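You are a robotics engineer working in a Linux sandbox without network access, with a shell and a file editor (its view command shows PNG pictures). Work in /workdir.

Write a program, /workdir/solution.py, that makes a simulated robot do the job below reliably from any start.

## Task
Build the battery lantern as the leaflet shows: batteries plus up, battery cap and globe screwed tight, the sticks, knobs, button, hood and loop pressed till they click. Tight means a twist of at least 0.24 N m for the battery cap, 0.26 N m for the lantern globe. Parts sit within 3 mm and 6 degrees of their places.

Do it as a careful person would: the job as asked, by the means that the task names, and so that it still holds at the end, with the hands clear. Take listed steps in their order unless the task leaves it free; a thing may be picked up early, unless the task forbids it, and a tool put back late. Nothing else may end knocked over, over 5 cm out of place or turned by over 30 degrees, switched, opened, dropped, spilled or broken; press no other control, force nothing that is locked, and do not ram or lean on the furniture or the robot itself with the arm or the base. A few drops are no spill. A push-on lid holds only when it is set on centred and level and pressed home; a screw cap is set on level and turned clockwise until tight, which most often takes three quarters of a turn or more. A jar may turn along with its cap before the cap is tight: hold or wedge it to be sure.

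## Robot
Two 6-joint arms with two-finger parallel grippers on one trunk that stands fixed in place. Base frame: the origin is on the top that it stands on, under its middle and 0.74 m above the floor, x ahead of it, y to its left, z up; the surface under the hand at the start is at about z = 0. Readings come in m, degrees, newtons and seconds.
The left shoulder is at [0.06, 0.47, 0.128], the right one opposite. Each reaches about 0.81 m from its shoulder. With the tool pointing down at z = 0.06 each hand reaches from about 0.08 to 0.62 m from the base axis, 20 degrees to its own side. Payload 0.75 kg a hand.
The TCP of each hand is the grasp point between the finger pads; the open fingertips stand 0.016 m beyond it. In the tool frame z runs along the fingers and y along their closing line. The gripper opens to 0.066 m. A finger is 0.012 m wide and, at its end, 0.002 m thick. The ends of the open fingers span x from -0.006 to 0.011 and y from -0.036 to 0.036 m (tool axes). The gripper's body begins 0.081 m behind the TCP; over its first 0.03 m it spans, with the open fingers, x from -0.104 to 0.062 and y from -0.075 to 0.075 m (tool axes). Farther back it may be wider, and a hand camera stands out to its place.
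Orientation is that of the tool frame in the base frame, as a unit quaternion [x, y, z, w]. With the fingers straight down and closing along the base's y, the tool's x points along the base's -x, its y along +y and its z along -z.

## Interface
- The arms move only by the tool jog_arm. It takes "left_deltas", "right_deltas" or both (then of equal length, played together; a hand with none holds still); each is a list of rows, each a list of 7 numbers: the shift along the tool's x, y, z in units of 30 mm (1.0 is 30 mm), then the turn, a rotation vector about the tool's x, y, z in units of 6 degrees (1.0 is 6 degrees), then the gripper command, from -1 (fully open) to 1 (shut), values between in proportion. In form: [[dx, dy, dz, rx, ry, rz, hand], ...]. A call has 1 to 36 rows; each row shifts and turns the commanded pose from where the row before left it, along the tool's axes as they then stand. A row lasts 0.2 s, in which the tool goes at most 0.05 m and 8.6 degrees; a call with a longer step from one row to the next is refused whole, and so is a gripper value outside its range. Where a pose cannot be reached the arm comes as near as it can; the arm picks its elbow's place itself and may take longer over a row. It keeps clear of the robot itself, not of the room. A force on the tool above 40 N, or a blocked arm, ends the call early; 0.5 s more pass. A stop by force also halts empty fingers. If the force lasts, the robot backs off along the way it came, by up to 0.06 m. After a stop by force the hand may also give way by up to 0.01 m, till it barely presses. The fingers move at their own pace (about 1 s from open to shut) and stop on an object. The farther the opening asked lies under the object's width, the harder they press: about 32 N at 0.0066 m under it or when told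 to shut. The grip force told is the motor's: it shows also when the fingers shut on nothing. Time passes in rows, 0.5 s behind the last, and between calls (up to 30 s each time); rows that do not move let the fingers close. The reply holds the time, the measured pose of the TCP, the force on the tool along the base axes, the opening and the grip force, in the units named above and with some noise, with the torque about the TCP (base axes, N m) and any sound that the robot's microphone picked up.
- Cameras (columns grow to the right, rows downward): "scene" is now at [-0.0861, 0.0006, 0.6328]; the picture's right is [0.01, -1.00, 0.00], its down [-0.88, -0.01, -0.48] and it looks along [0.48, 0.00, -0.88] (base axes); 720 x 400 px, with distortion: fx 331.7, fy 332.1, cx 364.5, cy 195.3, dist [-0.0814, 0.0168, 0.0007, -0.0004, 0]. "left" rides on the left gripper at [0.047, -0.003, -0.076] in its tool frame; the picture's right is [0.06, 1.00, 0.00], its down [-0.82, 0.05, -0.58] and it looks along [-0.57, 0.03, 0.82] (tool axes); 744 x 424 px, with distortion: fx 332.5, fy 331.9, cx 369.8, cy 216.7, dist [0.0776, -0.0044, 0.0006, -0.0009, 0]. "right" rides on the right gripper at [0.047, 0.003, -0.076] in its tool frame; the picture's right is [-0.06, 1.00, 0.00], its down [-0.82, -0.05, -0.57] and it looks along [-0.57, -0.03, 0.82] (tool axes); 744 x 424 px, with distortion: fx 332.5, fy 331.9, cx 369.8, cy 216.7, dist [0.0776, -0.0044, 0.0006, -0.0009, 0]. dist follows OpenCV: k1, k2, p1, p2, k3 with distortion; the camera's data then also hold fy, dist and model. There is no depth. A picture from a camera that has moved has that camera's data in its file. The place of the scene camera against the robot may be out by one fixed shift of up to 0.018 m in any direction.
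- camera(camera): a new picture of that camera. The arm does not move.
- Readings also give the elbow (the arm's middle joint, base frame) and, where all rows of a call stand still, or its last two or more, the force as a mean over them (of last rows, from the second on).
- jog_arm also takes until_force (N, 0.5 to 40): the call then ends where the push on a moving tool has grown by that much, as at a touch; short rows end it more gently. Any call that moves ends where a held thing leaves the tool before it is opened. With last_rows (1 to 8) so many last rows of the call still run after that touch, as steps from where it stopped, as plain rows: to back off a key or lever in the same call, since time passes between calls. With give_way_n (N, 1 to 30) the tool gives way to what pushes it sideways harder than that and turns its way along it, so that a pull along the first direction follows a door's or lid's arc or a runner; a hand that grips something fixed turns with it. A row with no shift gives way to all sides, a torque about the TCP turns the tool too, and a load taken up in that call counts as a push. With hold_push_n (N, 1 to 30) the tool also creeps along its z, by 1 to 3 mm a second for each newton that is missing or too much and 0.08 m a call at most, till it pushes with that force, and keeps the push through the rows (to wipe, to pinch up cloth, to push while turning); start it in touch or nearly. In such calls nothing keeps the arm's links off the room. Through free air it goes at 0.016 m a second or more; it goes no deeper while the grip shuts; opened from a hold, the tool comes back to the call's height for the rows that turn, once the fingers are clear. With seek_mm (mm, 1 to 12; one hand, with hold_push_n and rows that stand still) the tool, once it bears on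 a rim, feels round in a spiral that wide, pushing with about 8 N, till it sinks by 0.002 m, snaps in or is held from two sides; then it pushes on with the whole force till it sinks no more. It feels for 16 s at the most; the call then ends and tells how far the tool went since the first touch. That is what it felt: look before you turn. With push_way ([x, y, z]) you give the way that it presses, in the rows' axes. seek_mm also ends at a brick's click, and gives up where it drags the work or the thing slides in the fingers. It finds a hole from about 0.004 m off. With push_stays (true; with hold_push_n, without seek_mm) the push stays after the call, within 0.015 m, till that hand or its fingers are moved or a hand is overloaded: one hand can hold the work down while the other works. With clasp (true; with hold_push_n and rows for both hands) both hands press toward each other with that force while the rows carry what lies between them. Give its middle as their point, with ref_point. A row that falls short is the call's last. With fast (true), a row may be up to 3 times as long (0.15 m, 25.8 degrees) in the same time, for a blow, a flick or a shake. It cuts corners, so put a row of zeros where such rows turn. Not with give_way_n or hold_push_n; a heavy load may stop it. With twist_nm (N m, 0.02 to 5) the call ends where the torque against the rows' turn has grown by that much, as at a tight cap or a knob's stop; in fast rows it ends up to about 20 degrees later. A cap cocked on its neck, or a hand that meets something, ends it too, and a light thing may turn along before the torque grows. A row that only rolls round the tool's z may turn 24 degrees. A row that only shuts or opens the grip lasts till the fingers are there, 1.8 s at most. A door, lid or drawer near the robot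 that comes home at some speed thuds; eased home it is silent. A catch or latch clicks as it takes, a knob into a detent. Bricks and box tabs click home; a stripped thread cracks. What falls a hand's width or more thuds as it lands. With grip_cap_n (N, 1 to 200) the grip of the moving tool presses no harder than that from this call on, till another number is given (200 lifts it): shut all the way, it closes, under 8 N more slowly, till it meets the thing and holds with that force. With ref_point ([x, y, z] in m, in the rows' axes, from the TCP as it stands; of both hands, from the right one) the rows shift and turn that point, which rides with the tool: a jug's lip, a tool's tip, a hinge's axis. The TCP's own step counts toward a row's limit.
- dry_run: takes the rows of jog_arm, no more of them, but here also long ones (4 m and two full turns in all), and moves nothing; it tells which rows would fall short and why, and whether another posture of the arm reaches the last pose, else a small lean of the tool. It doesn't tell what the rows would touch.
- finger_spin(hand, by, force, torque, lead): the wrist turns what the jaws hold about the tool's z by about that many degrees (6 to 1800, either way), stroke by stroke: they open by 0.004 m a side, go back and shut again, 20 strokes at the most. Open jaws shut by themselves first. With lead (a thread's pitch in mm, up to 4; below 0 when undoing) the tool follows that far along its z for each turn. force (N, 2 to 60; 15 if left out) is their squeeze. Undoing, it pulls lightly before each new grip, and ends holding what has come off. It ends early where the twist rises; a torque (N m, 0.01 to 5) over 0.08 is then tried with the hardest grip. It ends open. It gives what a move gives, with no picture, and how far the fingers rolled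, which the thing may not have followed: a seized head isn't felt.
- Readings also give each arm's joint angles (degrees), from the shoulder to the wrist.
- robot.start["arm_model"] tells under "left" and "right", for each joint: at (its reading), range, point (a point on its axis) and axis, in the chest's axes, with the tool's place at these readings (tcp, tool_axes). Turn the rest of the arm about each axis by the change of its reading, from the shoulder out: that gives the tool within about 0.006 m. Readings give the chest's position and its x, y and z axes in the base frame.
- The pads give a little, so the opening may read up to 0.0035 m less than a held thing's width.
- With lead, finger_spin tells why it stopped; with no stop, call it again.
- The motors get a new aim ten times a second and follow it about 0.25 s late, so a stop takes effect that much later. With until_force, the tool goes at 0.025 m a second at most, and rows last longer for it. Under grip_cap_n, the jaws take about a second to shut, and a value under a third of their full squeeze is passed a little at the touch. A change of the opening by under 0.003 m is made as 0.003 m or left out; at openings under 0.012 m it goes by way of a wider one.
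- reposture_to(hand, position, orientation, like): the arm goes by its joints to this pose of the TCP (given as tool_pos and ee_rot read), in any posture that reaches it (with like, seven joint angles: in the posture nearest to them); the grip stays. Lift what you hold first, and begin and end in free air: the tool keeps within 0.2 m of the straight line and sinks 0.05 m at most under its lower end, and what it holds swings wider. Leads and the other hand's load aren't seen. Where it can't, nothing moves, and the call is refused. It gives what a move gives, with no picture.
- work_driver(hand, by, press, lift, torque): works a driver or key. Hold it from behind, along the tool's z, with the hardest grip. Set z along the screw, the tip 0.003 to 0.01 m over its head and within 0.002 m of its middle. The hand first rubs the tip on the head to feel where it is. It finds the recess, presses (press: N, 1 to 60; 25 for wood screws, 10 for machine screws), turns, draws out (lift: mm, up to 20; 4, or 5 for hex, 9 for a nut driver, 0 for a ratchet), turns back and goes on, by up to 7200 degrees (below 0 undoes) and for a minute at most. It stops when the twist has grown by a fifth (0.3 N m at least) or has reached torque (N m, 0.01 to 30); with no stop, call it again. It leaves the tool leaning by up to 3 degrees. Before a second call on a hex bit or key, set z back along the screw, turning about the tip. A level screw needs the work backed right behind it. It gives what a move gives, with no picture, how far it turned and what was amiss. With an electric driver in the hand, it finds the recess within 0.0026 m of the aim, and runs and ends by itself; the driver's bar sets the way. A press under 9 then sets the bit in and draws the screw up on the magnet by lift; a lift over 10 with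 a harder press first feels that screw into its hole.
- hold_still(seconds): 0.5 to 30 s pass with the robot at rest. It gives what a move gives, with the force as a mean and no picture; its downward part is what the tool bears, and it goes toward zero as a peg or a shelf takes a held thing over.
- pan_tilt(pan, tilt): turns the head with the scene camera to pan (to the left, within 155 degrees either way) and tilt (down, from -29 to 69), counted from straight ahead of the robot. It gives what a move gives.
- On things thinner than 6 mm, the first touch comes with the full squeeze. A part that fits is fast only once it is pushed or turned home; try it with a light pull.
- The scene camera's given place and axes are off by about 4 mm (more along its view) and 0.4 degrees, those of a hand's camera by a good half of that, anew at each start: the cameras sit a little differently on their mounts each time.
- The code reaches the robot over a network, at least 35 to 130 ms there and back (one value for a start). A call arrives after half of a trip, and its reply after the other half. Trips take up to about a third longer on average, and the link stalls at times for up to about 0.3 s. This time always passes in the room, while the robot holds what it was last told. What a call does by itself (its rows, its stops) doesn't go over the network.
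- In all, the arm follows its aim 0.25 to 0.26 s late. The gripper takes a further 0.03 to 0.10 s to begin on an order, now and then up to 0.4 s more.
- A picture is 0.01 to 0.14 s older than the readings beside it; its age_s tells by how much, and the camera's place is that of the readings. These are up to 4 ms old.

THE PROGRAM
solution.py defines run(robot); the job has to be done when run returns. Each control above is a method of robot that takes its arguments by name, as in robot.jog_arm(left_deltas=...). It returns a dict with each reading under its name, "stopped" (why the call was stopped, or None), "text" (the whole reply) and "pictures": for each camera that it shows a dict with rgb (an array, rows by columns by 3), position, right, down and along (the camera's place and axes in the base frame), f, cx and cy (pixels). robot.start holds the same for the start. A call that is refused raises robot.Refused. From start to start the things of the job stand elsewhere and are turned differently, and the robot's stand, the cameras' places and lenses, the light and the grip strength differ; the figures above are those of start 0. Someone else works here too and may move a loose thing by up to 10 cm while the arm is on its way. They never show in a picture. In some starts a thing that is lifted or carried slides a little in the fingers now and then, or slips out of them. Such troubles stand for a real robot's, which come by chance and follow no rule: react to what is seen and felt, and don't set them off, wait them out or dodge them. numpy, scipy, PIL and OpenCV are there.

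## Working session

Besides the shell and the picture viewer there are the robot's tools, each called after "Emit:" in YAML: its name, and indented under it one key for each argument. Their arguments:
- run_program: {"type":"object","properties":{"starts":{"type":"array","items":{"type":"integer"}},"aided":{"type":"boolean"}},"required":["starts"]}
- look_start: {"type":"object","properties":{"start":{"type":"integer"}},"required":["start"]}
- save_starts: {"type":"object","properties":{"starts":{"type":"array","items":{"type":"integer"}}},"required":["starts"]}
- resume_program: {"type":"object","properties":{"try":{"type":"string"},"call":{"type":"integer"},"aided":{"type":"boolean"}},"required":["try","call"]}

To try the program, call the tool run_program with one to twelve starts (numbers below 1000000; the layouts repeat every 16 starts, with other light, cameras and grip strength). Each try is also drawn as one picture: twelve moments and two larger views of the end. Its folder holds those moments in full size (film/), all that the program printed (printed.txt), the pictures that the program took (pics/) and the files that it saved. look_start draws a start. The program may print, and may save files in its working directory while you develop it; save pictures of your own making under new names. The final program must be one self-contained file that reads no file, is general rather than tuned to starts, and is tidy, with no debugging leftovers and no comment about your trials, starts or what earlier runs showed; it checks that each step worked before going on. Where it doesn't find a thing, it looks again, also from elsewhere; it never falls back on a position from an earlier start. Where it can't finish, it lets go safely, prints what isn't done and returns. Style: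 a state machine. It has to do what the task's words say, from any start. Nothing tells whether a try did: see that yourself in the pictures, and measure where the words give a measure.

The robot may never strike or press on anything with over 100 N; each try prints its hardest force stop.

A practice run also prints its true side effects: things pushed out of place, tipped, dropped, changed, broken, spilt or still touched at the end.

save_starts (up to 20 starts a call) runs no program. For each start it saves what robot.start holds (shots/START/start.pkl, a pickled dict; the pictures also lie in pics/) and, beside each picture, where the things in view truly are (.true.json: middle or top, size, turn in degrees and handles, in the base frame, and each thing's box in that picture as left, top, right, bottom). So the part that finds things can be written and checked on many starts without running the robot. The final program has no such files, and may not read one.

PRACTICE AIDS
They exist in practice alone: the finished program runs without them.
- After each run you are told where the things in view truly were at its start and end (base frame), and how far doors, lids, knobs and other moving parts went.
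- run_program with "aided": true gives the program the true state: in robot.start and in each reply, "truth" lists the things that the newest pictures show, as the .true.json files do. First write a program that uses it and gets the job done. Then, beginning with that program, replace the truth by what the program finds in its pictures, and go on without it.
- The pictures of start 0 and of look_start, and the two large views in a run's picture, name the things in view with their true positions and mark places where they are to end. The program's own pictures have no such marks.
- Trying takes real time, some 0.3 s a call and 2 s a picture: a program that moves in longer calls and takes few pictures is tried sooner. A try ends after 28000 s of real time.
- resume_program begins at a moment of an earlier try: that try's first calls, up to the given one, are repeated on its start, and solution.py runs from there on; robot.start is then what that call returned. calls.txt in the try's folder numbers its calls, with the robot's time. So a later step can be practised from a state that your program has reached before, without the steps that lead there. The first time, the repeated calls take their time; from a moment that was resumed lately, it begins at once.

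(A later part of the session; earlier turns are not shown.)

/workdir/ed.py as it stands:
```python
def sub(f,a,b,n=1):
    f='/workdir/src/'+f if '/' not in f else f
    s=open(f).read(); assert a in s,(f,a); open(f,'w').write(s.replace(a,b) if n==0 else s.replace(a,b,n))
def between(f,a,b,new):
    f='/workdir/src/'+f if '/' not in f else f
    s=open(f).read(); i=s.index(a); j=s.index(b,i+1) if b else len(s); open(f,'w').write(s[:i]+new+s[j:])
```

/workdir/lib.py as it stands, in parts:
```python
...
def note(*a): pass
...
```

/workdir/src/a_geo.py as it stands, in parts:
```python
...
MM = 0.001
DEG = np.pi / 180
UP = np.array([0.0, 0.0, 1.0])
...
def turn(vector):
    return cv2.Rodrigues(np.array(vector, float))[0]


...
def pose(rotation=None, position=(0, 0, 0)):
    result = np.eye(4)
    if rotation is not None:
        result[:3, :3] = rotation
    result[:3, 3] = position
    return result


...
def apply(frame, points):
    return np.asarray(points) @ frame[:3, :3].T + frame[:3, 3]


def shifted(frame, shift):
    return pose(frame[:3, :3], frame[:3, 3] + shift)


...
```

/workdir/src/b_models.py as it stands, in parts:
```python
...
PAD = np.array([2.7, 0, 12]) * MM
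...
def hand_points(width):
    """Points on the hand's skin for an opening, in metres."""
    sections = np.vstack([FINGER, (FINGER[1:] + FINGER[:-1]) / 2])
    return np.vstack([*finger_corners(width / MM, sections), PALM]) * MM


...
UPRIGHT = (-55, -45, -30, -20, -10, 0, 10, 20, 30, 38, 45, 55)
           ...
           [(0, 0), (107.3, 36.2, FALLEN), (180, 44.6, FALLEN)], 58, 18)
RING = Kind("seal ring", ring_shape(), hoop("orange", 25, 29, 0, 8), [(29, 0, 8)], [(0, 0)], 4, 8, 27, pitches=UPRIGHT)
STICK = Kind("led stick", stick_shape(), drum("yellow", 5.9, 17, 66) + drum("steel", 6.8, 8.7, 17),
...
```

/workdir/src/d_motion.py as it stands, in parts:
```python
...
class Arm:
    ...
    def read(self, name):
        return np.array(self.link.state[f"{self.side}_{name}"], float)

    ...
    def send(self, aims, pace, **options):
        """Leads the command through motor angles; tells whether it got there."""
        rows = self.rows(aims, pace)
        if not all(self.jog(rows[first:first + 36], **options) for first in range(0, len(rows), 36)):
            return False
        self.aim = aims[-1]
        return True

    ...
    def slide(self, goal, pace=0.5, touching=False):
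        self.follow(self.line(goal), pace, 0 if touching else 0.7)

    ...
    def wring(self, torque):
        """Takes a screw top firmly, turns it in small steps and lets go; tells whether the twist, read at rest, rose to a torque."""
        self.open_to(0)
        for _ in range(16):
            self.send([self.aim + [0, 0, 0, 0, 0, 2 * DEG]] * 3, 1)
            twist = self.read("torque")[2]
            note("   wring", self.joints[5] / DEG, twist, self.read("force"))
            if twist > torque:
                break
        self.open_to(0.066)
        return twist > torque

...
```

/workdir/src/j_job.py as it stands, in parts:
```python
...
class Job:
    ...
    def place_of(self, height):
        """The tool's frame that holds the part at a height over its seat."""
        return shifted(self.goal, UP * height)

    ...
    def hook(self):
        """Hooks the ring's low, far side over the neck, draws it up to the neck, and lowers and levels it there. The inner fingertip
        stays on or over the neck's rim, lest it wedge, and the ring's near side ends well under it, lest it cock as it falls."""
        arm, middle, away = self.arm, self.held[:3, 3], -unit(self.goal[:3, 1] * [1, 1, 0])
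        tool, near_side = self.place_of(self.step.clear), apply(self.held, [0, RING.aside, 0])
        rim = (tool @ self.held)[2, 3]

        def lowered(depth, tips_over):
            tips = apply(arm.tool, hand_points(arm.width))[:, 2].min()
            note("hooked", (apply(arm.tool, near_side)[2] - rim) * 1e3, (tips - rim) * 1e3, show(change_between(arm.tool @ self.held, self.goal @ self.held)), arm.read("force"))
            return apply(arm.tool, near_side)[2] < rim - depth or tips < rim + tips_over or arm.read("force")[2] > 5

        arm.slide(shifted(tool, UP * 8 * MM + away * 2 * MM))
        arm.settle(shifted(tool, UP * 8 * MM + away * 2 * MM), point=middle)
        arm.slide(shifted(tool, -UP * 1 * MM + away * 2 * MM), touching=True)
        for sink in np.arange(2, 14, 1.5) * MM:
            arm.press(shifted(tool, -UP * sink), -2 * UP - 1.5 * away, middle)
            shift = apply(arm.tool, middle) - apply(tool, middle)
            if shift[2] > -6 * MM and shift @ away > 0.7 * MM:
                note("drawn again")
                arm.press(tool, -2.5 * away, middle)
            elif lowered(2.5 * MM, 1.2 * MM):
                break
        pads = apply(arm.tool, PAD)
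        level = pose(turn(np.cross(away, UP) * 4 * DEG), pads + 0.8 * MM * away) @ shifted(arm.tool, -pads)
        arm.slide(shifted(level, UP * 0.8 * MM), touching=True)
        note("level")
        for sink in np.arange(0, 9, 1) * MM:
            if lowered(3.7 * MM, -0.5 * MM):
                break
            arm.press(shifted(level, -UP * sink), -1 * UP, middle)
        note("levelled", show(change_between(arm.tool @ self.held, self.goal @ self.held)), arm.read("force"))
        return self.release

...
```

Emit:
run_program:
  starts: [113,114,115,116,117,118,119,120,121,122,123,124]

```text
start 113: the program ran to its end; ended at 1239 s after 789 calls; force stops 0; side effects: none; picture: runs/055_start113/film.png
truly, at the start (base frame, m): battery middle [0.38, 0.312, 0.025], turned -100.0 degrees; battery middle [0.175, 0.073, 0.025], turned -27.0 degrees; battery middle [0.336, 0.098, 0.025], turned 93.0 degrees; seal ring middle [0.033, -0.105, 0.004], turned 62.0 degrees; reflector cap middle [-0.001, -0.215, 0.01], turned -52.0 degrees; battery cap middle [0.331, -0.12, 0.023], turned -119.0 degrees; led stick middle [0.307, 0.268, 0.044], turned -90.0 degrees; led stick middle [0.307, 0.22, 0.044], turned -90.0 degrees; led stick middle [0.307, 0.172, 0.044], turned -90.0 degrees; lantern globe middle [0.237, -0.23, 0.028], turned -124.0 degrees; lantern hood middle [0.415, -0.4, 0.019], turned 1.0 degrees; carry loop middle [0.13, -0.109, 0.007], turned 76.0 degrees; black knob middle [0.379, 0.194, 0.008], turned 101.0 degrees; red button middle [0.074, 0.039, 0.008], turned -100.0 degrees; white knob middle [0.028, 0.181, 0.008], turned 66.0 degrees; lantern foot middle [0.215, -0.03, 0.03], turned -90.0 degrees
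truly, at the end (base frame, m): seal ring middle [0.231, -0.03, 0.079], turned -30.0 degrees; battery cap middle [0.231, -0.03, 0.069], turned -101.0 degrees; led stick middle [0.227, -0.018, 0.116], turned -62.0 degrees; led stick middle [0.223, -0.04, 0.116], turned -175.0 degrees; led stick middle [0.244, -0.033, 0.116], turned -107.0 degrees; lantern globe middle [0.231, -0.03, 0.127], turned -132.0 degrees; lantern hood middle [0.231, -0.03, 0.184], turned 61.0 degrees; carry loop middle [0.231, -0.03, 0.215], turned -90.0 degrees; black knob middle [0.176, -0.001, 0.028], turned -131.0 degrees; red button middle [0.175, -0.029, 0.028], turned -30.0 degrees; white knob middle [0.175, -0.057, 0.028], turned 94.0 degrees; led driver middle [0.165, -0.725, 0.009], turned -78.0 degrees; insert leaflet middle [0.464, 0.77, 0.133], turned -90.0 degrees; brown kit box left back ear middle [0.239, -0.86, 0.002], turned to 0.0 degrees (shut 90.0, open 0.0); brown kit box left lid wing middle [0.322, -0.87, 0.002], turned to 0.0 degrees (shut 90.0, open 0.0); brown kit box left side middle [0.153, -0.859, 0.002], turned to -0.0 degrees (shut 90.0, open 0.0)
truly, parts that move: brown kit box left back ear turns from 90 (shut) to 0 (open) degrees: 0 at the start, 0 to 0 on the way, 0 at the end; brown kit box left lid wing turns from 90 (shut) to 0 (open) degrees: 0 at the start, 0 to 0 on the way, 0 at the end; brown kit box left side turns from 90 (shut) to 0 (open) degrees: -0 at the start, -0 to -0 on the way, -0 at the end
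The lantern is built.

start 114: the program ran to its end; ended at 1326 s after 864 calls; force stops 0; side effects: none; picture: runs/055_start114/film.png
truly, at the start (base frame, m): battery middle [0.431, -0.002, 0.025], turned -158.0 degrees; battery middle [0.185, 0.472, 0.025], turned -85.0 degrees; battery middle [0.486, 0.402, 0.025], turned -110.0 degrees; seal ring middle [0.226, -0.34, 0.004], turned -12.0 degrees; reflector cap middle [0.421, -0.085, 0.01], turned 141.0 degrees; battery cap middle [0.304, -0.086, 0.023], turned -176.0 degrees; led stick middle [0.407, 0.368, 0.044], turned -90.0 degrees; led stick middle [0.407, 0.32, 0.044], turned -90.0 degrees; led stick middle [0.407, 0.272, 0.044], turned -90.0 degrees; lantern globe middle [0.197, 0.077, 0.028], turned -36.0 degrees; lantern hood middle [0.286, -0.212, 0.019], turned -141.0 degrees; carry loop middle [0.305, 0.202, 0.006], turned 148.0 degrees; black knob middle [0.245, 0.194, 0.008], turned 170.0 degrees; red button middle [0.584, 0.32, 0.008], turned -27.0 degrees; white knob middle [0.295, 0.334, 0.008], turned 87.0 degrees; lantern foot middle [0.315, 0.07, 0.03], turned -90.0 degrees
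truly, at the end (base frame, m): seal ring middle [0.331, 0.07, 0.079], turned 115.0 degrees; reflector cap middle [0.332, 0.07, 0.151], turned -129.0 degrees; battery cap middle [0.331, 0.07, 0.069], turned -38.0 degrees; led stick middle [0.319, 0.072, 0.116], turned -82.0 degrees; led stick middle [0.336, 0.058, 0.116], turned -118.0 degrees; lantern globe middle [0.331, 0.07, 0.127], turned 98.0 degrees; lantern hood middle [0.331, 0.07, 0.184], turned -91.0 degrees; carry loop middle [0.331, 0.07, 0.215], turned 90.0 degrees; black knob middle [0.275, 0.099, 0.028], turned -171.0 degrees; red button middle [0.275, 0.071, 0.028], turned 171.0 degrees; white knob middle [0.274, 0.043, 0.028], turned 56.0 degrees; wire loop middle [0.341, 0.581, 0.024], turned -90.0 degrees; wire loop middle [0.289, 0.626, 0.024], turned -90.0 degrees; wire loop middle [0.341, 0.624, 0.024], turned -90.0 degrees; led driver middle [0.265, -0.625, 0.009], turned -78.0 degrees; wire loop middle [0.289, 0.671, 0.024], turned -90.0 degrees
truly, parts that move: brown kit box left back ear turns from 90 (shut) to 0 (open) degrees: 0 at the start, 0 to 0 on the way, 0 at the end; brown kit box left side turns from 90 (shut) to 0 (open) degrees: -0 at the start, -0 to -0 on the way, -0 at the end; brown kit box left front ear turns from 90 (shut) to 0 (open) degrees: -0 at the start, -0 to -0 on the way, -0 at the end
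Setback in approach: the seal ring is no longer there
The lantern is built.

start 115: the program ran to its end; ended at 1258 s after 752 calls; force stops 0; side effects: none; picture: runs/055_start115/film.png
truly, at the start (base frame, m): battery middle [0.211, -0.121, 0.025], turned 112.0 degrees; battery middle [0.203, 0.161, 0.025], turned -57.0 degrees; battery middle [0.18, 0.126, 0.025], turned -45.0 degrees; seal ring middle [0.157, -0.268, 0.004], turned 179.0 degrees; reflector cap middle [0.333, -0.32, 0.01], turned -92.0 degrees; battery cap middle [0.279, 0.113, 0.023], turned -100.0 degrees; led stick middle [0.407, 0.268, 0.044], turned -90.0 degrees; led stick middle [0.407, 0.22, 0.044], turned -90.0 degrees; led stick middle [0.407, 0.172, 0.044], turned -90.0 degrees; lantern globe middle [0.129, 0.01, 0.028], turned 143.0 degrees; lantern hood middle [0.186, -0.362, 0.019], turned -26.0 degrees; carry loop middle [0.457, 0.081, 0.006], turned -43.0 degrees; black knob middle [0.198, 0.262, 0.008], turned 126.0 degrees; red button middle [0.394, -0.179, 0.008], turned -95.0 degrees; white knob middle [0.537, 0.236, 0.008], turned -122.0 degrees; lantern foot middle [0.315, -0.03, 0.03], turned -90.0 degrees
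truly, at the end (base frame, m): seal ring middle [0.33, -0.03, 0.079], turned 165.0 degrees; reflector cap middle [0.33, -0.03, 0.151], turned -83.0 degrees; battery cap middle [0.331, -0.03, 0.069], turned -62.0 degrees; led stick middle [0.33, -0.043, 0.116], turned -122.0 degrees; led stick middle [0.32, -0.024, 0.116], turned -81.0 degrees; lantern globe middle [0.331, -0.03, 0.127], turned -38.0 degrees; lantern hood middle [0.331, -0.03, 0.184], turned 119.0 degrees; carry loop middle [0.331, -0.03, 0.215], turned 90.0 degrees; black knob middle [0.275, -0.001, 0.028], turned 134.0 degrees; red button middle [0.275, -0.029, 0.028], turned -46.0 degrees; white knob middle [0.274, -0.057, 0.028], turned -26.0 degrees; led driver middle [0.265, -0.725, 0.009], turned -78.0 degrees; insert leaflet middle [0.564, 0.77, 0.133], turned -90.0 degrees; brown kit box left back ear middle [0.338, -0.86, 0.002], turned to 0.0 degrees (shut 90.0, open 0.0); brown kit box left side middle [0.253, -0.859, 0.002], turned to -0.0 degrees (shut 90.0, open 0.0); brown kit box left lid wing middle [0.422, -0.871, 0.002], turned to 0.0 degrees (shut 90.0, open 0.0)
truly, parts that move: brown kit box left back ear turns from 90 (shut) to 0 (open) degrees: 0 at the start, 0 to 0 on the way, 0 at the end; brown kit box left side turns from 90 (shut) to 0 (open) degrees: -0 at the start, -0 to -0 on the way, -0 at the end; brown kit box left lid wing turns from 90 (shut) to 0 (open) degrees: 0 at the start, 0 to 0 on the way, 0 at the end; brown kit box left front ear turns from 90 (shut) to 0 (open) degrees: -0 at the start, -0 to -0 on the way, -0 at the end
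The lantern is built.

start 116: the program ran to its end; ended at 1382 s after 948 calls; force stops 0; side effects: none; picture: runs/055_start116/film.png
truly, at the start (base frame, m): battery middle [0.425, 0.004, 0.025], turned 154.0 degrees; battery middle [0.214, 0.175, 0.025], turned 141.0 degrees; battery middle [0.107, 0.301, 0.025], turned -54.0 degrees; seal ring middle [0.167, -0.038, 0.004], turned -1.0 degrees; reflector cap middle [0.087, -0.092, 0.01], turned -16.0 degrees; battery cap middle [0.471, -0.248, 0.023], turned 72.0 degrees; led stick middle [0.407, 0.368, 0.044], turned -90.0 degrees; led stick middle [0.407, 0.32, 0.044], turned -90.0 degrees; led stick middle [0.407, 0.272, 0.044], turned -90.0 degrees; lantern globe middle [0.33, -0.24, 0.028], turned -153.0 degrees; lantern hood middle [0.092, -0.31, 0.019], turned -141.0 degrees; carry loop middle [0.503, 0.296, 0.006], turned 135.0 degrees; black knob middle [0.263, 0.235, 0.008], turned 108.0 degrees; red button middle [0.444, 0.18, 0.008], turned 175.0 degrees; white knob middle [0.428, 0.114, 0.008], turned 143.0 degrees; lantern foot middle [0.315, 0.07, 0.03], turned -90.0 degrees
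truly, at the end (base frame, m): seal ring middle [0.331, 0.07, 0.079], turned 4.0 degrees; reflector cap middle [0.33, 0.07, 0.151], turned 94.0 degrees; battery cap middle [0.331, 0.07, 0.069], turned 98.0 degrees; led stick middle [0.335, 0.082, 0.116], turned 175.0 degrees; led stick middle [0.318, 0.068, 0.116], turned -104.0 degrees; led stick middle [0.339, 0.06, 0.116], turned -115.0 degrees; lantern globe middle [0.331, 0.07, 0.127], turned 102.0 degrees; lantern hood middle [0.331, 0.07, 0.184], turned -121.0 degrees; carry loop middle [0.331, 0.07, 0.215], turned 90.0 degrees; black knob middle [0.275, 0.099, 0.028], turned 106.0 degrees; red button middle [0.275, 0.071, 0.028], turned -127.0 degrees; white knob middle [0.274, 0.043, 0.028], turned 131.0 degrees; wire loop middle [0.289, 0.579, 0.024], turned -90.0 degrees; wire loop middle [0.341, 0.581, 0.024], turned -90.0 degrees; wire loop middle [0.289, 0.626, 0.024], turned -90.0 degrees; led driver middle [0.265, -0.625, 0.009], turned -78.0 degrees
truly, parts that move: brown kit box left back ear turns from 90 (shut) to 0 (open) degrees: 0 at the start, 0 to 0 on the way, 0 at the end; brown kit box left side turns from 90 (shut) to 0 (open) degrees: -0 at the start, -0 to -0 on the way, -0 at the end
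Setback in examine: the seal ring is not in its seat
Setback in take: stopped in row 4 (left hand): the held thing left the tool; the commanded pose is now the measured one
The lantern is built.

start 117: the program ran to its end; ended at 1262 s after 784 calls; force stops 0; side effects: none; picture: runs/055_start117/film.png
truly, at the start (base frame, m): battery middle [0.415, 0.051, 0.025], turned 173.0 degrees; battery middle [0.48, 0.325, 0.025], turned 12.0 degrees; battery middle [0.416, 0.285, 0.007], turned -90.0 degrees; seal ring middle [0.262, -0.261, 0.004], turned 144.0 degrees; reflector cap middle [0.111, -0.337, 0.01], turned 63.0 degrees; battery cap middle [0.104, -0.02, 0.023], turned 133.0 degrees; led stick middle [0.357, 0.318, 0.044], turned -90.0 degrees; led stick middle [0.357, 0.27, 0.044], turned -90.0 degrees; led stick middle [0.357, 0.222, 0.044], turned -90.0 degrees; lantern globe middle [0.342, -0.124, 0.028], turned 67.0 degrees; lantern hood middle [0.107, -0.118, 0.019], turned 93.0 degrees; carry loop middle [0.223, 0.358, 0.006], turned -4.0 degrees; black knob middle [0.249, 0.27, 0.008], turned -12.0 degrees; red button middle [0.142, 0.081, 0.008], turned 125.0 degrees; white knob middle [0.144, 0.287, 0.008], turned 96.0 degrees; lantern foot middle [0.265, 0.02, 0.03], turned -90.0 degrees
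truly, at the end (base frame, m): seal ring middle [0.281, 0.02, 0.079], turned -137.0 degrees; reflector cap middle [0.281, 0.021, 0.151], turned -176.0 degrees; battery cap middle [0.281, 0.02, 0.069], turned 104.0 degrees; led stick middle [0.284, 0.032, 0.116], turned -162.0 degrees; led stick middle [0.269, 0.017, 0.116], turned -83.0 degrees; lantern globe middle [0.281, 0.02, 0.127], turned 73.0 degrees; lantern hood middle [0.281, 0.02, 0.184], turned 131.0 degrees; carry loop middle [0.281, 0.02, 0.215], turned 90.0 degrees; black knob middle [0.225, 0.049, 0.028], turned -11.0 degrees; red button middle [0.225, 0.021, 0.028], turned 115.0 degrees; white knob middle [0.224, -0.007, 0.028], turned 105.0 degrees; wire loop middle [0.239, 0.529, 0.024], turned -90.0 degrees; wire loop middle [0.239, 0.576, 0.024], turned -90.0 degrees; wire loop middle [0.291, 0.621, 0.024], turned -90.0 degrees; wire loop middle [0.239, 0.621, 0.024], turned -90.0 degrees; led driver middle [0.215, -0.675, 0.009], turned -78.0 degrees
truly, parts that move: brown kit box left back ear turns from 90 (shut) to 0 (open) degrees: 0 at the start, 0 to 0 on the way, 0 at the end; brown kit box left side turns from 90 (shut) to 0 (open) degrees: -0 at the start, -0 to -0 on the way, -0 at the end; brown kit box left lid wing turns from 90 (shut) to 0 (open) degrees: 0 at the start, 0 to 0 on the way, 0 at the end
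The lantern is built.

start 118: the program ran to its end; ended at 1205 s after 740 calls; force stops 0; side effects: none; picture: runs/055_start118/film.png
truly, at the start (base frame, m): battery middle [0.114, 0.017, 0.025], turned 125.0 degrees; battery middle [0.278, 0.043, 0.025], turned 4.0 degrees; battery middle [0.45, -0.005, 0.025], turned 128.0 degrees; seal ring middle [0.192, -0.185, 0.004], turned -62.0 degrees; reflector cap middle [0.351, -0.436, 0.01], turned -102.0 degrees; battery cap middle [0.331, -0.273, 0.023], turned 177.0 degrees; led stick middle [0.407, 0.168, 0.044], turned -90.0 degrees; led stick middle [0.407, 0.12, 0.044], turned -90.0 degrees; led stick middle [0.407, 0.072, 0.044], turned -90.0 degrees; lantern globe middle [0.383, -0.542, 0.028], turned 177.0 degrees; lantern hood middle [0.245, -0.494, 0.019], turned -28.0 degrees; carry loop middle [0.166, 0.208, 0.006], turned -89.0 degrees; black knob middle [0.206, 0.253, 0.008], turned -74.0 degrees; red button middle [0.239, -0.003, 0.008], turned -84.0 degrees; white knob middle [0.14, -0.063, 0.008], turned 57.0 degrees; lantern foot middle [0.315, -0.13, 0.03], turned -90.0 degrees
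truly, at the end (base frame, m): seal ring middle [0.331, -0.13, 0.079], turned -101.0 degrees; reflector cap middle [0.331, -0.129, 0.151], turned -83.0 degrees; battery cap middle [0.331, -0.13, 0.069], turned -172.0 degrees; led stick middle [0.333, -0.143, 0.116], turned -38.0 degrees; led stick middle [0.341, -0.122, 0.116], turned 41.0 degrees; led stick middle [0.319, -0.126, 0.116], turned 71.0 degrees; lantern globe middle [0.331, -0.13, 0.127], turned -128.0 degrees; lantern hood middle [0.331, -0.13, 0.184], turned 32.0 degrees; carry loop middle [0.331, -0.13, 0.215], turned 89.0 degrees; black knob middle [0.275, -0.101, 0.028], turned 45.0 degrees; red button middle [0.275, -0.129, 0.028], turned -64.0 degrees; white knob middle [0.274, -0.157, 0.028], turned 37.0 degrees; insert leaflet middle [0.564, 0.67, 0.133], turned -90.0 degrees; led driver middle [0.265, -0.825, 0.009], turned -78.0 degrees
The lantern is built.

start 119: the program ran to its end; ended at 1175 s after 770 calls; force stops 0; side effects: none; picture: runs/055_start119/film.png
truly, at the start (base frame, m): battery middle [0.266, 0.138, 0.025], turned -102.0 degrees; battery middle [0.352, 0.244, 0.035], turned 170.0 degrees; battery middle [0.111, 0.326, 0.025], turned -148.0 degrees; seal ring middle [0.172, -0.343, 0.004], turned 39.0 degrees; reflector cap middle [0.279, -0.266, 0.01], turned 47.0 degrees; battery cap middle [0.157, -0.07, 0.023], turned -116.0 degrees; led stick middle [0.407, 0.268, 0.044], turned -90.0 degrees; led stick middle [0.407, 0.22, 0.044], turned -90.0 degrees; led stick middle [0.407, 0.172, 0.044], turned -90.0 degrees; lantern globe middle [0.433, -0.116, 0.028], turned -138.0 degrees; lantern hood middle [0.433, -0.273, 0.019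], turned -95.0 degrees; carry loop middle [0.192, 0.051, 0.006], turned -70.0 degrees; black knob middle [0.255, 0.051, 0.008], turned -100.0 degrees; red button middle [0.461, -0.015, 0.008], turned 76.0 degrees; white knob middle [0.127, 0.021, 0.008], turned -123.0 degrees; lantern foot middle [0.315, -0.03, 0.03], turned -90.0 degrees
truly, at the end (base frame, m): seal ring middle [0.331, -0.03, 0.079], turned 40.0 degrees; reflector cap middle [0.331, -0.029, 0.151], turned 7.0 degrees; battery cap middle [0.331, -0.03, 0.069], turned -130.0 degrees; led stick middle [0.319, -0.034, 0.116], turned -106.0 degrees; led stick middle [0.341, -0.038, 0.116], turned -118.0 degrees; led stick middle [0.334, -0.018, 0.117], turned -108.0 degrees; lantern globe middle [0.331, -0.03, 0.127], turned 115.0 degrees; lantern hood middle [0.331, -0.03, 0.184], turned -65.0 degrees; carry loop middle [0.331, -0.03, 0.215], turned -90.0 degrees; black knob middle [0.276, -0.001, 0.028], turned -81.0 degrees; red button middle [0.275, -0.029, 0.028], turned 125.0 degrees; white knob middle [0.275, -0.057, 0.028], turned -92.0 degrees; led driver middle [0.265, -0.725, 0.009], turned -78.0 degrees; insert leaflet middle [0.564, 0.77, 0.133], turned -90.0 degrees; brown kit box left back ear middle [0.338, -0.86, 0.002], turned to 0.0 degrees (shut 90.0, open 0.0); brown kit box left side middle [0.253, -0.859, 0.002], turned to -0.0 degrees (shut 90.0, open 0.0)
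truly, parts that move: brown kit box left back ear turns from 90 (shut) to 0 (open) degrees: 0 at the start, 0 to 0 on the way, 0 at the end; brown kit box left side turns from 90 (shut) to 0 (open) degrees: -0 at the start, -0 to -0 on the way, -0 at the end
The lantern is built.

start 120: the program ran to its end; ended at 1149 s after 746 calls; force stops 0; side effects: none; picture: runs/055_start120/film.png
truly, at the start (base frame, m): battery middle [0.254, 0.237, 0.025], turned -97.0 degrees; battery middle [0.159, 0.209, 0.025], turned 98.0 degrees; battery middle [0.385, 0.115, 0.025], turned 136.0 degrees; seal ring middle [0.215, -0.119, 0.004], turned -20.0 degrees; reflector cap middle [0.118, -0.202, 0.01], turned 97.0 degrees; battery cap middle [0.099, -0.032, 0.023], turned 11.0 degrees; led stick middle [0.357, 0.318, 0.044], turned -90.0 degrees; led stick middle [0.357, 0.27, 0.044], turned -90.0 degrees; led stick middle [0.357, 0.222, 0.044], turned -90.0 degrees; lantern globe middle [0.108, 0.112, 0.028], turned -40.0 degrees; lantern hood middle [0.368, -0.199, 0.019], turned 52.0 degrees; carry loop middle [0.293, 0.14, 0.006], turned -157.0 degrees; black knob middle [0.161, 0.275, 0.008], turned 44.0 degrees; red button middle [0.239, 0.104, 0.008], turned 64.0 degrees; white knob middle [0.17, 0.381, 0.008], turned 47.0 degrees; wire loop middle [0.291, 0.531, 0.024], turned -90.0 degrees
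truly, at the end (base frame, m): seal ring middle [0.281, 0.021, 0.079], turned -8.0 degrees; battery cap middle [0.282, 0.02, 0.069], turned 10.0 degrees; led stick middle [0.279, 0.032, 0.116], turned -144.0 degrees; led stick middle [0.272, 0.012, 0.116], turned -53.0 degrees; lantern globe middle [0.282, 0.02, 0.127], turned 146.0 degrees; lantern hood middle [0.282, 0.02, 0.184], turned 83.0 degrees; carry loop middle [0.282, 0.02, 0.215], turned 89.0 degrees; black knob middle [0.226, 0.049, 0.028], turned 54.0 degrees; red button middle [0.226, 0.021, 0.028], turned 42.0 degrees; white knob middle [0.225, -0.007, 0.028], turned 46.0 degrees; led driver middle [0.215, -0.675, 0.009], turned -78.0 degrees; brown kit box left back ear middle [0.289, -0.81, 0.002], turned to 0.0 degrees (shut 90.0, open 0.0); brown kit box left side middle [0.203, -0.809, 0.002], turned to -0.0 degrees (shut 90.0, open 0.0); brown kit box left lid wing middle [0.372, -0.82, 0.002], turned to 0.0 degrees (shut 90.0, open 0.0); insert leaflet middle [0.514, 0.82, 0.133], turned -90.0 degrees; brown kit box left front ear middle [0.116, -0.809, 0.002], turned to -0.0 degrees (shut 90.0, open 0.0)
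truly, parts that move: brown kit box left back ear turns from 90 (shut) to 0 (open) degrees: 0 at the start, 0 to 0 on the way, 0 at the end; brown kit box left side turns from 90 (shut) to 0 (open) degrees: -0 at the start, -0 to -0 on the way, -0 at the end; brown kit box left lid wing turns from 90 (shut) to 0 (open) degrees: 0 at the start, 0 to 0 on the way, 0 at the end; brown kit box left front ear turns from 90 (shut) to 0 (open) degrees: -0 at the start, -0 to -0 on the way, -0 at the end
The lantern is built.

start 121: the program ran to its end; ended at 1389 s after 831 calls; force stops 0; side effects: none; picture: runs/055_start121/film.png
truly, at the start (base frame, m): battery middle [0.362, 0.103, 0.007], turned -90.0 degrees; battery middle [0.226, -0.056, 0.025], turned 70.0 degrees; battery middle [0.398, 0.138, 0.025], turned -82.0 degrees; seal ring middle [0.052, -0.201, 0.004], turned -58.0 degrees; reflector cap middle [0.236, -0.617, 0.01], turned -26.0 degrees; battery cap middle [0.164, -0.029, 0.023], turned -11.0 degrees; led stick middle [0.307, 0.118, 0.044], turned -90.0 degrees; led stick middle [0.307, 0.07, 0.044], turned -90.0 degrees; led stick middle [0.307, 0.022, 0.044], turned -90.0 degrees; lantern globe middle [0.246, -0.318, 0.028], turned 120.0 degrees; lantern hood middle [0.277, -0.463, 0.019], turned -71.0 degrees; carry loop middle [0.248, 0.217, 0.006], turned 58.0 degrees; black knob middle [0.341, -0.139, 0.008], turned -55.0 degrees; red button middle [0.348, -0.222, 0.008], turned 163.0 degrees; white knob middle [0.222, 0.112, 0.008], turned -180.0 degrees; lantern foot middle [0.215, -0.18, 0.03], turned -90.0 degrees
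truly, at the end (base frame, m): seal ring middle [0.231, -0.18, 0.079], turned -104.0 degrees; reflector cap middle [0.231, -0.178, 0.151], turned 72.0 degrees; battery cap middle [0.231, -0.18, 0.069], turned -26.0 degrees; led stick middle [0.236, -0.169, 0.116], turned 58.0 degrees; led stick middle [0.218, -0.181, 0.116], turned 25.0 degrees; lantern globe middle [0.231, -0.18, 0.127], turned 174.0 degrees; lantern hood middle [0.231, -0.18, 0.184], turned -14.0 degrees; carry loop middle [0.231, -0.18, 0.215], turned 90.0 degrees; black knob middle [0.175, -0.151, 0.028], turned -45.0 degrees; red button middle [0.175, -0.179, 0.028], turned -158.0 degrees; white knob middle [0.174, -0.207, 0.028], turned 89.0 degrees; insert leaflet middle [0.464, 0.62, 0.133], turned -90.0 degrees; lantern foot middle [0.215, -0.18, 0.03], turned -91.0 degrees; lantern leaflet middle [0.523, -0.19, 0.133], turned -92.0 degrees; switch cap middle [0.163, 0.854, 0.011], turned -160.0 degrees
truly, parts that move: brown kit box left back ear turns from 90 (shut) to 0 (open) degrees: 0 at the start, 0 to 0 on the way, 0 at the end
Setback in put_down: stopped in row 10 (left hand): the held thing left the tool; the commanded pose is now the measured one
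Setback in aim: stopped in row 5 (right hand): the held thing left the tool; the commanded pose is now the measured one
Setback in examine: the led stick is not in its seat
The lantern is built.

start 122: the program ran to its end; ended at 1370 s after 868 calls; force stops 0; side effects: none; picture: runs/055_start122/film.png
truly, at the start (base frame, m): battery middle [0.305, 0.268, 0.025], turned 59.0 degrees; battery middle [0.452, 0.312, 0.025], turned -142.0 degrees; battery middle [0.314, 0.099, 0.025], turned 112.0 degrees; seal ring middle [0.333, -0.279, 0.004], turned 21.0 degrees; reflector cap middle [0.418, -0.177, 0.01], turned 34.0 degrees; battery cap middle [0.11, 0.024, 0.023], turned 130.0 degrees; led stick middle [0.407, 0.268, 0.044], turned -90.0 degrees; led stick middle [0.407, 0.22, 0.044], turned -90.0 degrees; led stick middle [0.407, 0.172, 0.044], turned -90.0 degrees; lantern globe middle [0.297, -0.163, 0.028], turned 139.0 degrees; lantern hood middle [0.143, -0.231, 0.019], turned 11.0 degrees; carry loop middle [0.341, 0.047, 0.008], turned 69.0 degrees; black knob middle [0.45, 0.19, 0.008], turned -66.0 degrees; red button middle [0.232, 0.126, 0.008], turned -123.0 degrees; white knob middle [0.463, 0.068, 0.008], turned 8.0 degrees; lantern foot middle [0.315, -0.03, 0.03], turned -90.0 degrees
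truly, at the end (base frame, m): seal ring middle [0.331, -0.03, 0.079], turned 30.0 degrees; reflector cap middle [0.331, -0.028, 0.151], turned -7.0 degrees; battery cap middle [0.331, -0.029, 0.069], turned 53.0 degrees; led stick middle [0.329, -0.042, 0.116], turned -152.0 degrees; led stick middle [0.321, -0.022, 0.116], turned -96.0 degrees; lantern globe middle [0.331, -0.029, 0.127], turned 166.0 degrees; lantern hood middle [0.331, -0.029, 0.184], turned 2.0 degrees; carry loop middle [0.331, -0.029, 0.215], turned 91.0 degrees; black knob middle [0.275, -0.001, 0.028], turned 64.0 degrees; red button middle [0.275, -0.029, 0.028], turned -154.0 degrees; white knob middle [0.275, -0.057, 0.028], turned -23.0 degrees; led driver middle [0.265, -0.725, 0.009], turned -78.0 degrees; insert leaflet middle [0.564, 0.77, 0.133], turned -90.0 degrees; brown kit box left side middle [0.253, -0.859, 0.002], turned to -0.0 degrees (shut 90.0, open 0.0); brown kit box left back ear middle [0.338, -0.86, 0.002], turned to 0.0 degrees (shut 90.0, open 0.0); brown kit box left front ear middle [0.166, -0.86, 0.002], turned to -0.0 degrees (shut 90.0, open 0.0)
truly, parts that move: brown kit box left side turns from 90 (shut) to 0 (open) degrees: -0 at the start, -0 to -0 on the way, -0 at the end; brown kit box left back ear turns from 90 (shut) to 0 (open) degrees: 0 at the start, 0 to 0 on the way, 0 at the end; brown kit box left front ear turns from 90 (shut) to 0 (open) degrees: -0 at the start, -0 to -0 on the way, -0 at the end
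The lantern is built.

start 123: the program ran to its end; ended at 1543 s after 932 calls; force stops 0; side effects: none; picture: runs/055_start123/film.png
truly, at the start (base frame, m): battery middle [0.31, 0.007, 0.025], turned -121.0 degrees; battery middle [0.41, 0.105, 0.025], turned 18.0 degrees; battery middle [0.303, 0.136, 0.035], turned -80.0 degrees; seal ring middle [0.142, -0.3, 0.004], turned 12.0 degrees; reflector cap middle [0.399, -0.079, 0.01], turned -110.0 degrees; battery cap middle [0.375, -0.357, 0.023], turned -12.0 degrees; led stick middle [0.357, 0.168, 0.044], turned -90.0 degrees; led stick middle [0.357, 0.12, 0.044], turned -90.0 degrees; led stick middle [0.357, 0.072, 0.044], turned -90.0 degrees; lantern globe middle [0.119, -0.018, 0.028], turned 11.0 degrees; lantern hood middle [0.265, -0.479, 0.019], turned 39.0 degrees; carry loop middle [0.231, 0.021, 0.006], turned 22.0 degrees; black knob middle [0.041, 0.192, 0.008], turned 176.0 degrees; red button middle [0.422, 0.192, 0.008], turned -72.0 degrees; white knob middle [0.31, 0.276, 0.008], turned -16.0 degrees; lantern foot middle [0.265, -0.13, 0.03], turned -90.0 degrees
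truly, at the end (base frame, m): battery middle [0.274, -0.143, 0.045], turned -93.0 degrees; seal ring middle [0.28, -0.13, 0.079], turned -17.0 degrees; reflector cap middle [0.281, -0.129, 0.151], turned -100.0 degrees; battery cap middle [0.281, -0.13, 0.069], turned 29.0 degrees; led stick middle [0.274, -0.141, 0.116], turned -79.0 degrees; led stick middle [0.275, -0.119, 0.116], turned -97.0 degrees; lantern globe middle [0.281, -0.13, 0.127], turned 31.0 degrees; lantern hood middle [0.281, -0.13, 0.184], turned 100.0 degrees; carry loop middle [0.281, -0.13, 0.215], turned 89.0 degrees; black knob middle [0.225, -0.101, 0.028], turned 179.0 degrees; red button middle [0.225, -0.129, 0.028], turned -13.0 degrees; white knob middle [0.224, -0.157, 0.028], turned 94.0 degrees; insert leaflet middle [0.514, 0.67, 0.133], turned -90.0 degrees; led driver middle [0.215, -0.825, 0.009], turned -78.0 degrees; lantern foot middle [0.265, -0.13, 0.03], turned -91.0 degrees
Setback in put_down: stopped in row 10 (left hand): the held thing left the tool; the commanded pose is now the measured one
Setback in aim: stopped in row 8 (right hand): the held thing left the tool; the commanded pose is now the measured one
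Setback in examine: the battery is not in its seat
The lantern is built.

start 124: the program ran to its end; ended at 1249 s after 735 calls; force stops 0; side effects: none; picture: runs/055_start124/film.png
truly, at the start (base frame, m): battery middle [0.213, 0.044, 0.025], turned -19.0 degrees; battery middle [0.261, 0.037, 0.025], turned 147.0 degrees; battery middle [0.191, 0.173, 0.025], turned 141.0 degrees; seal ring middle [0.276, -0.248, 0.004], turned -148.0 degrees; reflector cap middle [0.178, -0.394, 0.01], turned 99.0 degrees; battery cap middle [0.144, -0.222, 0.023], turned -158.0 degrees; led stick middle [0.307, 0.218, 0.044], turned -90.0 degrees; led stick middle [0.307, 0.17, 0.044], turned -90.0 degrees; led stick middle [0.307, 0.122, 0.044], turned -90.0 degrees; lantern globe middle [0.319, -0.114, 0.028], turned 177.0 degrees; lantern hood middle [0.285, -0.359, 0.019], turned 138.0 degrees; carry loop middle [0.053, 0.285, 0.006], turned 141.0 degrees; black knob middle [0.318, 0.006, 0.008], turned 83.0 degrees; red button middle [0.497, 0.194, 0.008], turned 133.0 degrees; white knob middle [0.131, 0.043, 0.008], turned 137.0 degrees; lantern foot middle [0.215, -0.08, 0.03], turned -90.0 degrees
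truly, at the end (base frame, m): seal ring middle [0.231, -0.08, 0.079], turned -138.0 degrees; reflector cap middle [0.229, -0.08, 0.151], turned 118.0 degrees; battery cap middle [0.231, -0.08, 0.069], turned -161.0 degrees; led stick middle [0.218, -0.078, 0.116], turned -104.0 degrees; lantern globe middle [0.231, -0.08, 0.127], turned -38.0 degrees; lantern hood middle [0.231, -0.08, 0.184], turned 177.0 degrees; carry loop middle [0.231, -0.08, 0.215], turned 89.0 degrees; black knob middle [0.175, -0.051, 0.028], turned 82.0 degrees; red button middle [0.175, -0.079, 0.028], turned 152.0 degrees; white knob middle [0.174, -0.107, 0.028], turned 116.0 degrees; wire loop middle [0.241, 0.521, 0.024], turned -90.0 degrees; wire loop middle [0.241, 0.474, 0.024], turned -90.0 degrees; wire loop middle [0.189, 0.521, 0.024], turned -90.0 degrees; wire loop middle [0.189, 0.476, 0.024], turned -90.0 degrees; insert leaflet middle [0.464, 0.72, 0.133], turned -90.0 degrees; led driver middle [0.165, -0.775, 0.009], turned -78.0 degrees
The lantern is built.
```

```bash
cd /workdir; cp -r src bak/s39; for r in runs/055_*; do awk -v R=${r: -3} '/^[0-9]+ t=/{s=$1" "$4" "$5" "$6} /route short|^!! Setback|rebased|not felt|not there|untangle|drawn again|shoved|crack|pop/{print R, s, "|", substr($0,1,95)}' $r/log.txt; done; for r in runs/055_*; do echo -n "${r: -3} clicks: $(grep -c 'heard:.*\(snap\|click\)' $r/log.txt) wring: "; awk '/wring/{printf "%s ", $3} /examine/{if(w)printf "| "; w=0} /wring/{w=1}' $r/log.txt; echo; done
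```

```text
114 378 approach seal ring | !! Setback in approach: the seal ring is no longer there
115 715 release carry loop |    rebased [-0.32  0.74  1.01 -2.15 -0.33  2.51]
116 485 examine seal ring | !! Setback in examine: the seal ring is not in its seat
116 506 take seal ring | !! Setback in take: stopped in row 4 (left hand): the held thing left the tool; the commanded p
120 545 aim globe  |    rebased [-0.05  0.87 -0.16 -2.77  0.38  1.83]
121 161 put_down battery  | !! Setback in put_down: stopped in row 10 (left hand): the held thing left the tool; the comman
121 481 aim led stick | !! Setback in aim: stopped in row 5 (right hand): the held thing left the tool; the commanded p
121 484 examine led stick | !! Setback in examine: the led stick is not in its seat
122 38 inspect black knob |    not there black knob [ 0.02 -0.37  0.01] 0.43
122 797 inspect carry loop |    rebased [ 0.28  0.62  0.54  3.08 -0.37 -2.63]
123 142 put_down white knob | !! Setback in put_down: stopped in row 10 (left hand): the held thing left the tool; the comman
123 285 aim battery  | !! Setback in aim: stopped in row 8 (right hand): the held thing left the tool; the commanded p
123 288 examine battery  | !! Setback in examine: the battery is not in its seat
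113 clicks: 8 wring: 0.33 0.76 | 0.49 | 
114 clicks: 8 wring: 0.15 0.5 | 0.29 0.56 | 
115 clicks: 8 wring: 0.17 0.91 | 0.43 0.62 | 
116 clicks: 8 wring: 0.05 0.64 | 0.16 0.33 0.5 | 
117 clicks: 8 wring: 0.12 0.43 0.46 | 0.16 0.65 | 
118 clicks: 8 wring: 0.12 0.65 | 0.16 0.53 | 
119 clicks: 8 wring: 0.03 0.41 0.67 | 0.19 0.63 | 
120 clicks: 8 wring: 0.06 0.51 | 0.17 0.6 | 
121 clicks: 8 wring: 0.16 0.46 | 0.08 0.7 | 
122 clicks: 8 wring: 0.02 0.47 | 0.48 | 
123 clicks: 8 wring: 0.12 0.78 | 0.15 0.49 | 
124 clicks: 8 wring: 0.12 0.77 | 0.11 0.52 | 
```

```bash
cd /workdir && for r in runs/055_*; do echo "== ${r: -3}"; awk '/ plan .*pitch/{p=$0} /^[0-9]+ t=.* hook seal ring/{f=1; printf "%s\n", substr(p,1,30)} f&&/hooked/{printf "%s/%s/%s ", $2,$3,$NF} f&&/level$/{printf "L "} f&&/measured/{print "->",$0; f=0}' $r/log.txt; done | cut -c1-260
```

```text
== 113
   plan right pitch -0.0 open 
1.39/4.83/2.2] 1.19/4.63/2.1] 0.19/3.62/1.1] -1.81/1.61/1.5] -2.61/0.82/1.5] L -3.16/0.58/0.5] -2.96/0.76/0.7] -3.46/0.26/3.3] -3.46/0.26/4.8] -3.47/0.24/6.2] ->    measured 0.79 114 [-0.  -0.4  0.7 -0.1  0.4  0. ]
== 114
   plan right pitch 20.0 open 
-3.09/-1.3/2.1] L -3.95/-1.94/2.8] ->    measured 0.85 122 [ -0.    0.1   9.5 -12.1  19.  129.7]
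== 115
   plan right pitch 0.0 open 0
-1.39/3.09/0.8] -1.59/2.91/2.2] -2.69/1.81/0.9] L -3.9/0.87/-0.9] ->    measured 0.81 114 [-0.8 -0.2  0.6  0.   0.1  0. ]
== 116
   plan left pitch -0.0 open 0
-0.71/0.79/0.6] L -0.37/1.44/0.2] -0.29/1.56/-0.2] -0.39/1.46/0.7] -0.5/1.36/] -0.7/1.16/] -1.1/0.76/3.3] -1.6/0.26/4.6] -1.7/0.16/7.6] ->    measured 0.86 135 [ -0.1   0.1   8.7   7.8  12.  -45.7]
== 117
   plan right pitch -0.0 open 
-1.8/1.54/] -4.01/-0.68/3.8] L -2.7/0.91/0.5] -3.88/-0.26/] ->    measured 0.79 116 [ 0.3 -0.4  0.8  0.   0.4  0. ]
== 118
   plan right pitch 0.0 open 0
-0.35/4.62/0.9] -1.34/3.61/] -1.75/3.2/1.6] -2.45/2.49/1.2] -3.75/1.2/1.6] L -4.78/0.48/0.4] ->    measured 0.79 115 [-0.4  0.3  0.5  0.   0.6  0. ]
== 119
   plan right pitch -0.0 open 
3.03/7.01/1.5] -0.16/3.82/1.6] -0.86/3.12/0.3] -4.06/-0.0829/1.7] L -4.37/-0.0959/-1.1] ->    measured 0.83 113 [-0.5 -0.4  0.6  0.3 -0.3  0.1]
== 120
   plan right pitch 0.0 open 0
-1.44/1.98/1.6] -2.74/0.68/] L -3.58/0.11/3.6] -3.58/0.11/3.7] -3.59/0.11/2.5] -3.68/0.0067/5.2] ->    measured 0.83 105 [-0.2  0.1  1.   0.2  0.4 -0. ]
== 121
   plan right pitch 0.0 open 0
0.82/4.04/0.8] 0.62/3.84/0.9] -0.56/2.67/1.1] -2.27/0.96/2.1] L -2.83/0.68/0.2] -2.93/0.59/0.1] -2.93/0.59/0.8] -3.05/0.47/1.4] -3.85/-0.32/2.6] ->    measured 0.85 115 [-0.4 -0.5  0.6  0.4 -0.1 -0. ]
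== 122
   plan right pitch 0.0 open 0
1.62/4.81/1.7] -0.98/2.21/1.5] -2.98/0.21/1.6] L -1.9/1.57/-0.1] -1.89/1.57/-0.2] -1.89/1.57/1.7] -1.88/1.58/1.4] -1.98/1.48/1.6] -2.38/1.08/3.8] -3.86/-0.41/1.8] ->    measured 0.83 110 [-0.2 -0.2  0.5 -0.1  0.2 -0. ]
== 123
   plan right pitch -0.0 open 
1.13/4.69/1.5] -0.55/3.0/1.9] -1.87/1.68/1.8] -2.85/0.7/1.3] L -2.55/1.3/-0.7] -3.26/0.6/-0.3] -3.46/0.4/0.7] -3.56/0.3/] -3.56/0.3/1.3] -3.64/0.19/3.5] -3.82/0.0041/5.6] ->    measured 0.8 116 [-0.6 -0.3  0.5  0.2  0.2  0. ]
== 124
   plan right pitch -0.0 open 
2.54/6.22/1.1] 2.14/5.83/2.3] 0.13/3.83/1.6] -1.07/2.63/] -3.17/0.53/0.6] L -4.08/-0.0825/-1.2] ->    measured 0.83 110 [-0.8 -0.1  0.5 -0.4  1.  -0. ]
```

```bash
cd /workdir && cat > tmp/p.py <<'E'
from ed import *
sub('src/d_motion.py','''        for _ in range(16):
            self.send([self.aim + [0, 0, 0, 0, 0, 2 * DEG]] * 3, 1)''','''        for _ in range(45):
            self.send([self.aim + [0, 0, 0, 0, 0, 0.6 * DEG]] * 3, 1)''')
sub('src/b_models.py','[(0, 0)], 4, 8, 27, pitches=UPRIGHT)','[(0, 0)], 4, 8.6, 27, pitches=UPRIGHT)')
between('src/j_job.py','        def lowered(depth, tips_over):','        arm.slide(shifted(tool, UP * 8 * MM + away','''        def over_rim(points):
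            return apply(arm.tool, points)[..., 2].min() - rim

        def lowered(near_height, tips_height):
            note("hooked", over_rim(near_side) * 1e3, over_rim(tips) * 1e3, arm.read("force"))
            return over_rim(near_side) < near_height or over_rim(tips) < tips_height or arm.read("force")[2] > 5

''')
sub('src/j_job.py','''        tool, near_side = self.place_of(self.step.clear), apply(self.held, [0, RING.aside, 0])
''','''        tool, near_side, tips = self.place_of(self.step.clear), apply(self.held, [0, RING.aside, 0]), hand_points(arm.width)
''')
sub('src/j_job.py','lowered(2.5 * MM, 1.2 * MM)','lowered(-2.5 * MM, 1.2 * MM)')
sub('src/j_job.py','lowered(3.7 * MM, -0.5 * MM)','lowered(-3.7 * MM, -0.5 * MM)')
sub('src/j_job.py','''        pads = apply(arm.tool, PAD)
        level = pose(turn(np.cross(away, UP) * 4 * DEG), pads + 0.8 * MM * away) @ shifted(arm.tool, -pads)
''','''        pads, lift = apply(arm.tool, PAD), 1.5 * max(-over_rim(tips), 0)
        level = pose(turn(np.cross(away, UP) * 4 * DEG), pads + 0.8 * MM * away + lift * UP) @ shifted(arm.tool, -pads)
''')
E
PYTHONPATH=. python tmp/p.py; cat build.py; grep -n "note(\|trace(\|show(" src/*.py | cut -c1-110; sed -n 1,30p src/a_geo.py
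```

```text
import glob,sys
parts=[open(f).read() for f in sorted(glob.glob('/workdir/src/*.py'))]
for f in sys.argv[1:]: parts.append(open(f).read())
open('/workdir/solution.py','w').write('\n'.join(p.rstrip('\n')+'\n' for p in parts))
src/d_motion.py:141:                note("rebased", self.droop / DEG)
src/d_motion.py:164:            note("rise short", (goal[2, 3] - self.tool[2, 3]) * 1e3)
src/d_motion.py:183:            note("   v", show(change_between(self.tool @ pose(None, point), goal @ pose(No
src/d_motion.py:199:            note("untangle", self.read("joint angles"), self.motors / DEG)
src/d_motion.py:225:            note("   wring", self.joints[5] / DEG, twist, self.read("force"))
src/e_space.py:122:    if best[0] > 0.004: note("route short", best[0], best[1])
src/h_scene.py:206:            note("hunt", fit.quality, fit.count, part.middle, fit.frame[2, 2])
src/h_scene.py:221:        note("confirm", best.quality, best.count, best.frame[2, 2])
src/h_scene.py:225:                note("other", other.quality, other.count, other.frame[2, 2])
src/h_scene.py:249:        note("mark", mark.quality, mark.count, facing)
src/j_job.py:32:            trace(self, state)
src/j_job.py:102:        note("held", fit.quality, fit.count, show(change_between(inverse(view.tool) @ fit.fra
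src/j_job.py:115:        note("seat", fit.quality, fit.count, show(change_between(fit.frame, self.seat)), np.s
src/j_job.py:118:            note("moved", moved.quality, moved.count, show(change_between(moved.frame, self.s
src/j_job.py:139:        note("measured", fit.quality, fit.count, show(change_between(fit.frame, seat)))
src/j_job.py:157:            note("push", force, show(change_between(self.arm.tool @ pose(None, point), goal @
src/j_job.py:225:            note("calibrated", len(seen), arm.flaws / DEG, foot[:3, 3])
src/j_job.py:292:        note("not there", part.kind.name, part.middle, part.score)
src/j_job.py:305:                note("plan", move.arm.side, "pitch", np.arctan2(move.grasp[2, 0], -move.grasp
src/j_job.py:323:        note("hover", fit.quality, fit.count, show(change_between(fit.frame, part.frame)), fi
src/j_job.py:334:        note("at grasp", show(change_between(arm.tool, tool)), arm.droop / DEG)
src/j_job.py:340:        note("shoved", arm.tool[:3, 3], arm.read("force"))
src/j_job.py:350:        note("width", arm.width)
src/j_job.py:387:                        note("laying", lean, gap, costs[index], (tools[index] @ self.held)[2,
src/j_job.py:399:        note("put down", show(change_between(arm.tool, tool)), part.middle)
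src/j_job.py:437:            note("over seat", show(change_between(arm.tool @ self.held, self.goal @ self.held
src/j_job.py:443:            note("set on", feeling, show(change_between(arm.tool @ self.held, self.goal @ sel
src/j_job.py:468:            note("hooked", over_rim(near_side) * 1e3, over_rim(tips) * 1e3, arm.read("force")
src/j_job.py:478:                note("drawn again")
src/j_job.py:485:        note("level")
src/j_job.py:490:        note("levelled", show(change_between(arm.tool @ self.held, self.goal @ self.held)), a
src/j_job.py:497:        note("eased", aside * 1e3, over * 1e3, self.arm.read("force"))
src/j_job.py:557:        note("poked", show(change_between(arm.tool, tool)))
src/j_job.py:579:                note("twirl", (arm.joints[5] - joints[5]) / DEG, show(change_between(arm.tool
src/j_job.py:584:                note("spin", reply["fingers rolled"], reply["strokes"], show(change_between(a
"""Builds the battery lantern with two arms, as a state machine.

Each arm first calibrates itself on its own fingers and on the lantern's foot. The head camera finds the parts, the hand
cameras fit edge models to them, and every part is then taken, aligned, pushed or screwed home, and checked.
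Shapes are written in millimetres; everything else is in metres and radians unless a name says otherwise.
"""
import re
from itertools import product

import cv2
import numpy as np
from scipy.ndimage import gaussian_filter1d
from scipy.optimize import least_squares
from scipy.spatial import ConvexHull
from scipy.spatial.transform import Rotation

MM = 0.001
DEG = np.pi / 180
UP = np.array([0.0, 0.0, 1.0])


# ---------------------------------------------------------------- poses

def turn(vector):
    return cv2.Rodrigues(np.array(vector, float))[0]


def turn_of(matrix):
    return Rotation.from_matrix(matrix).as_rotvec()
```

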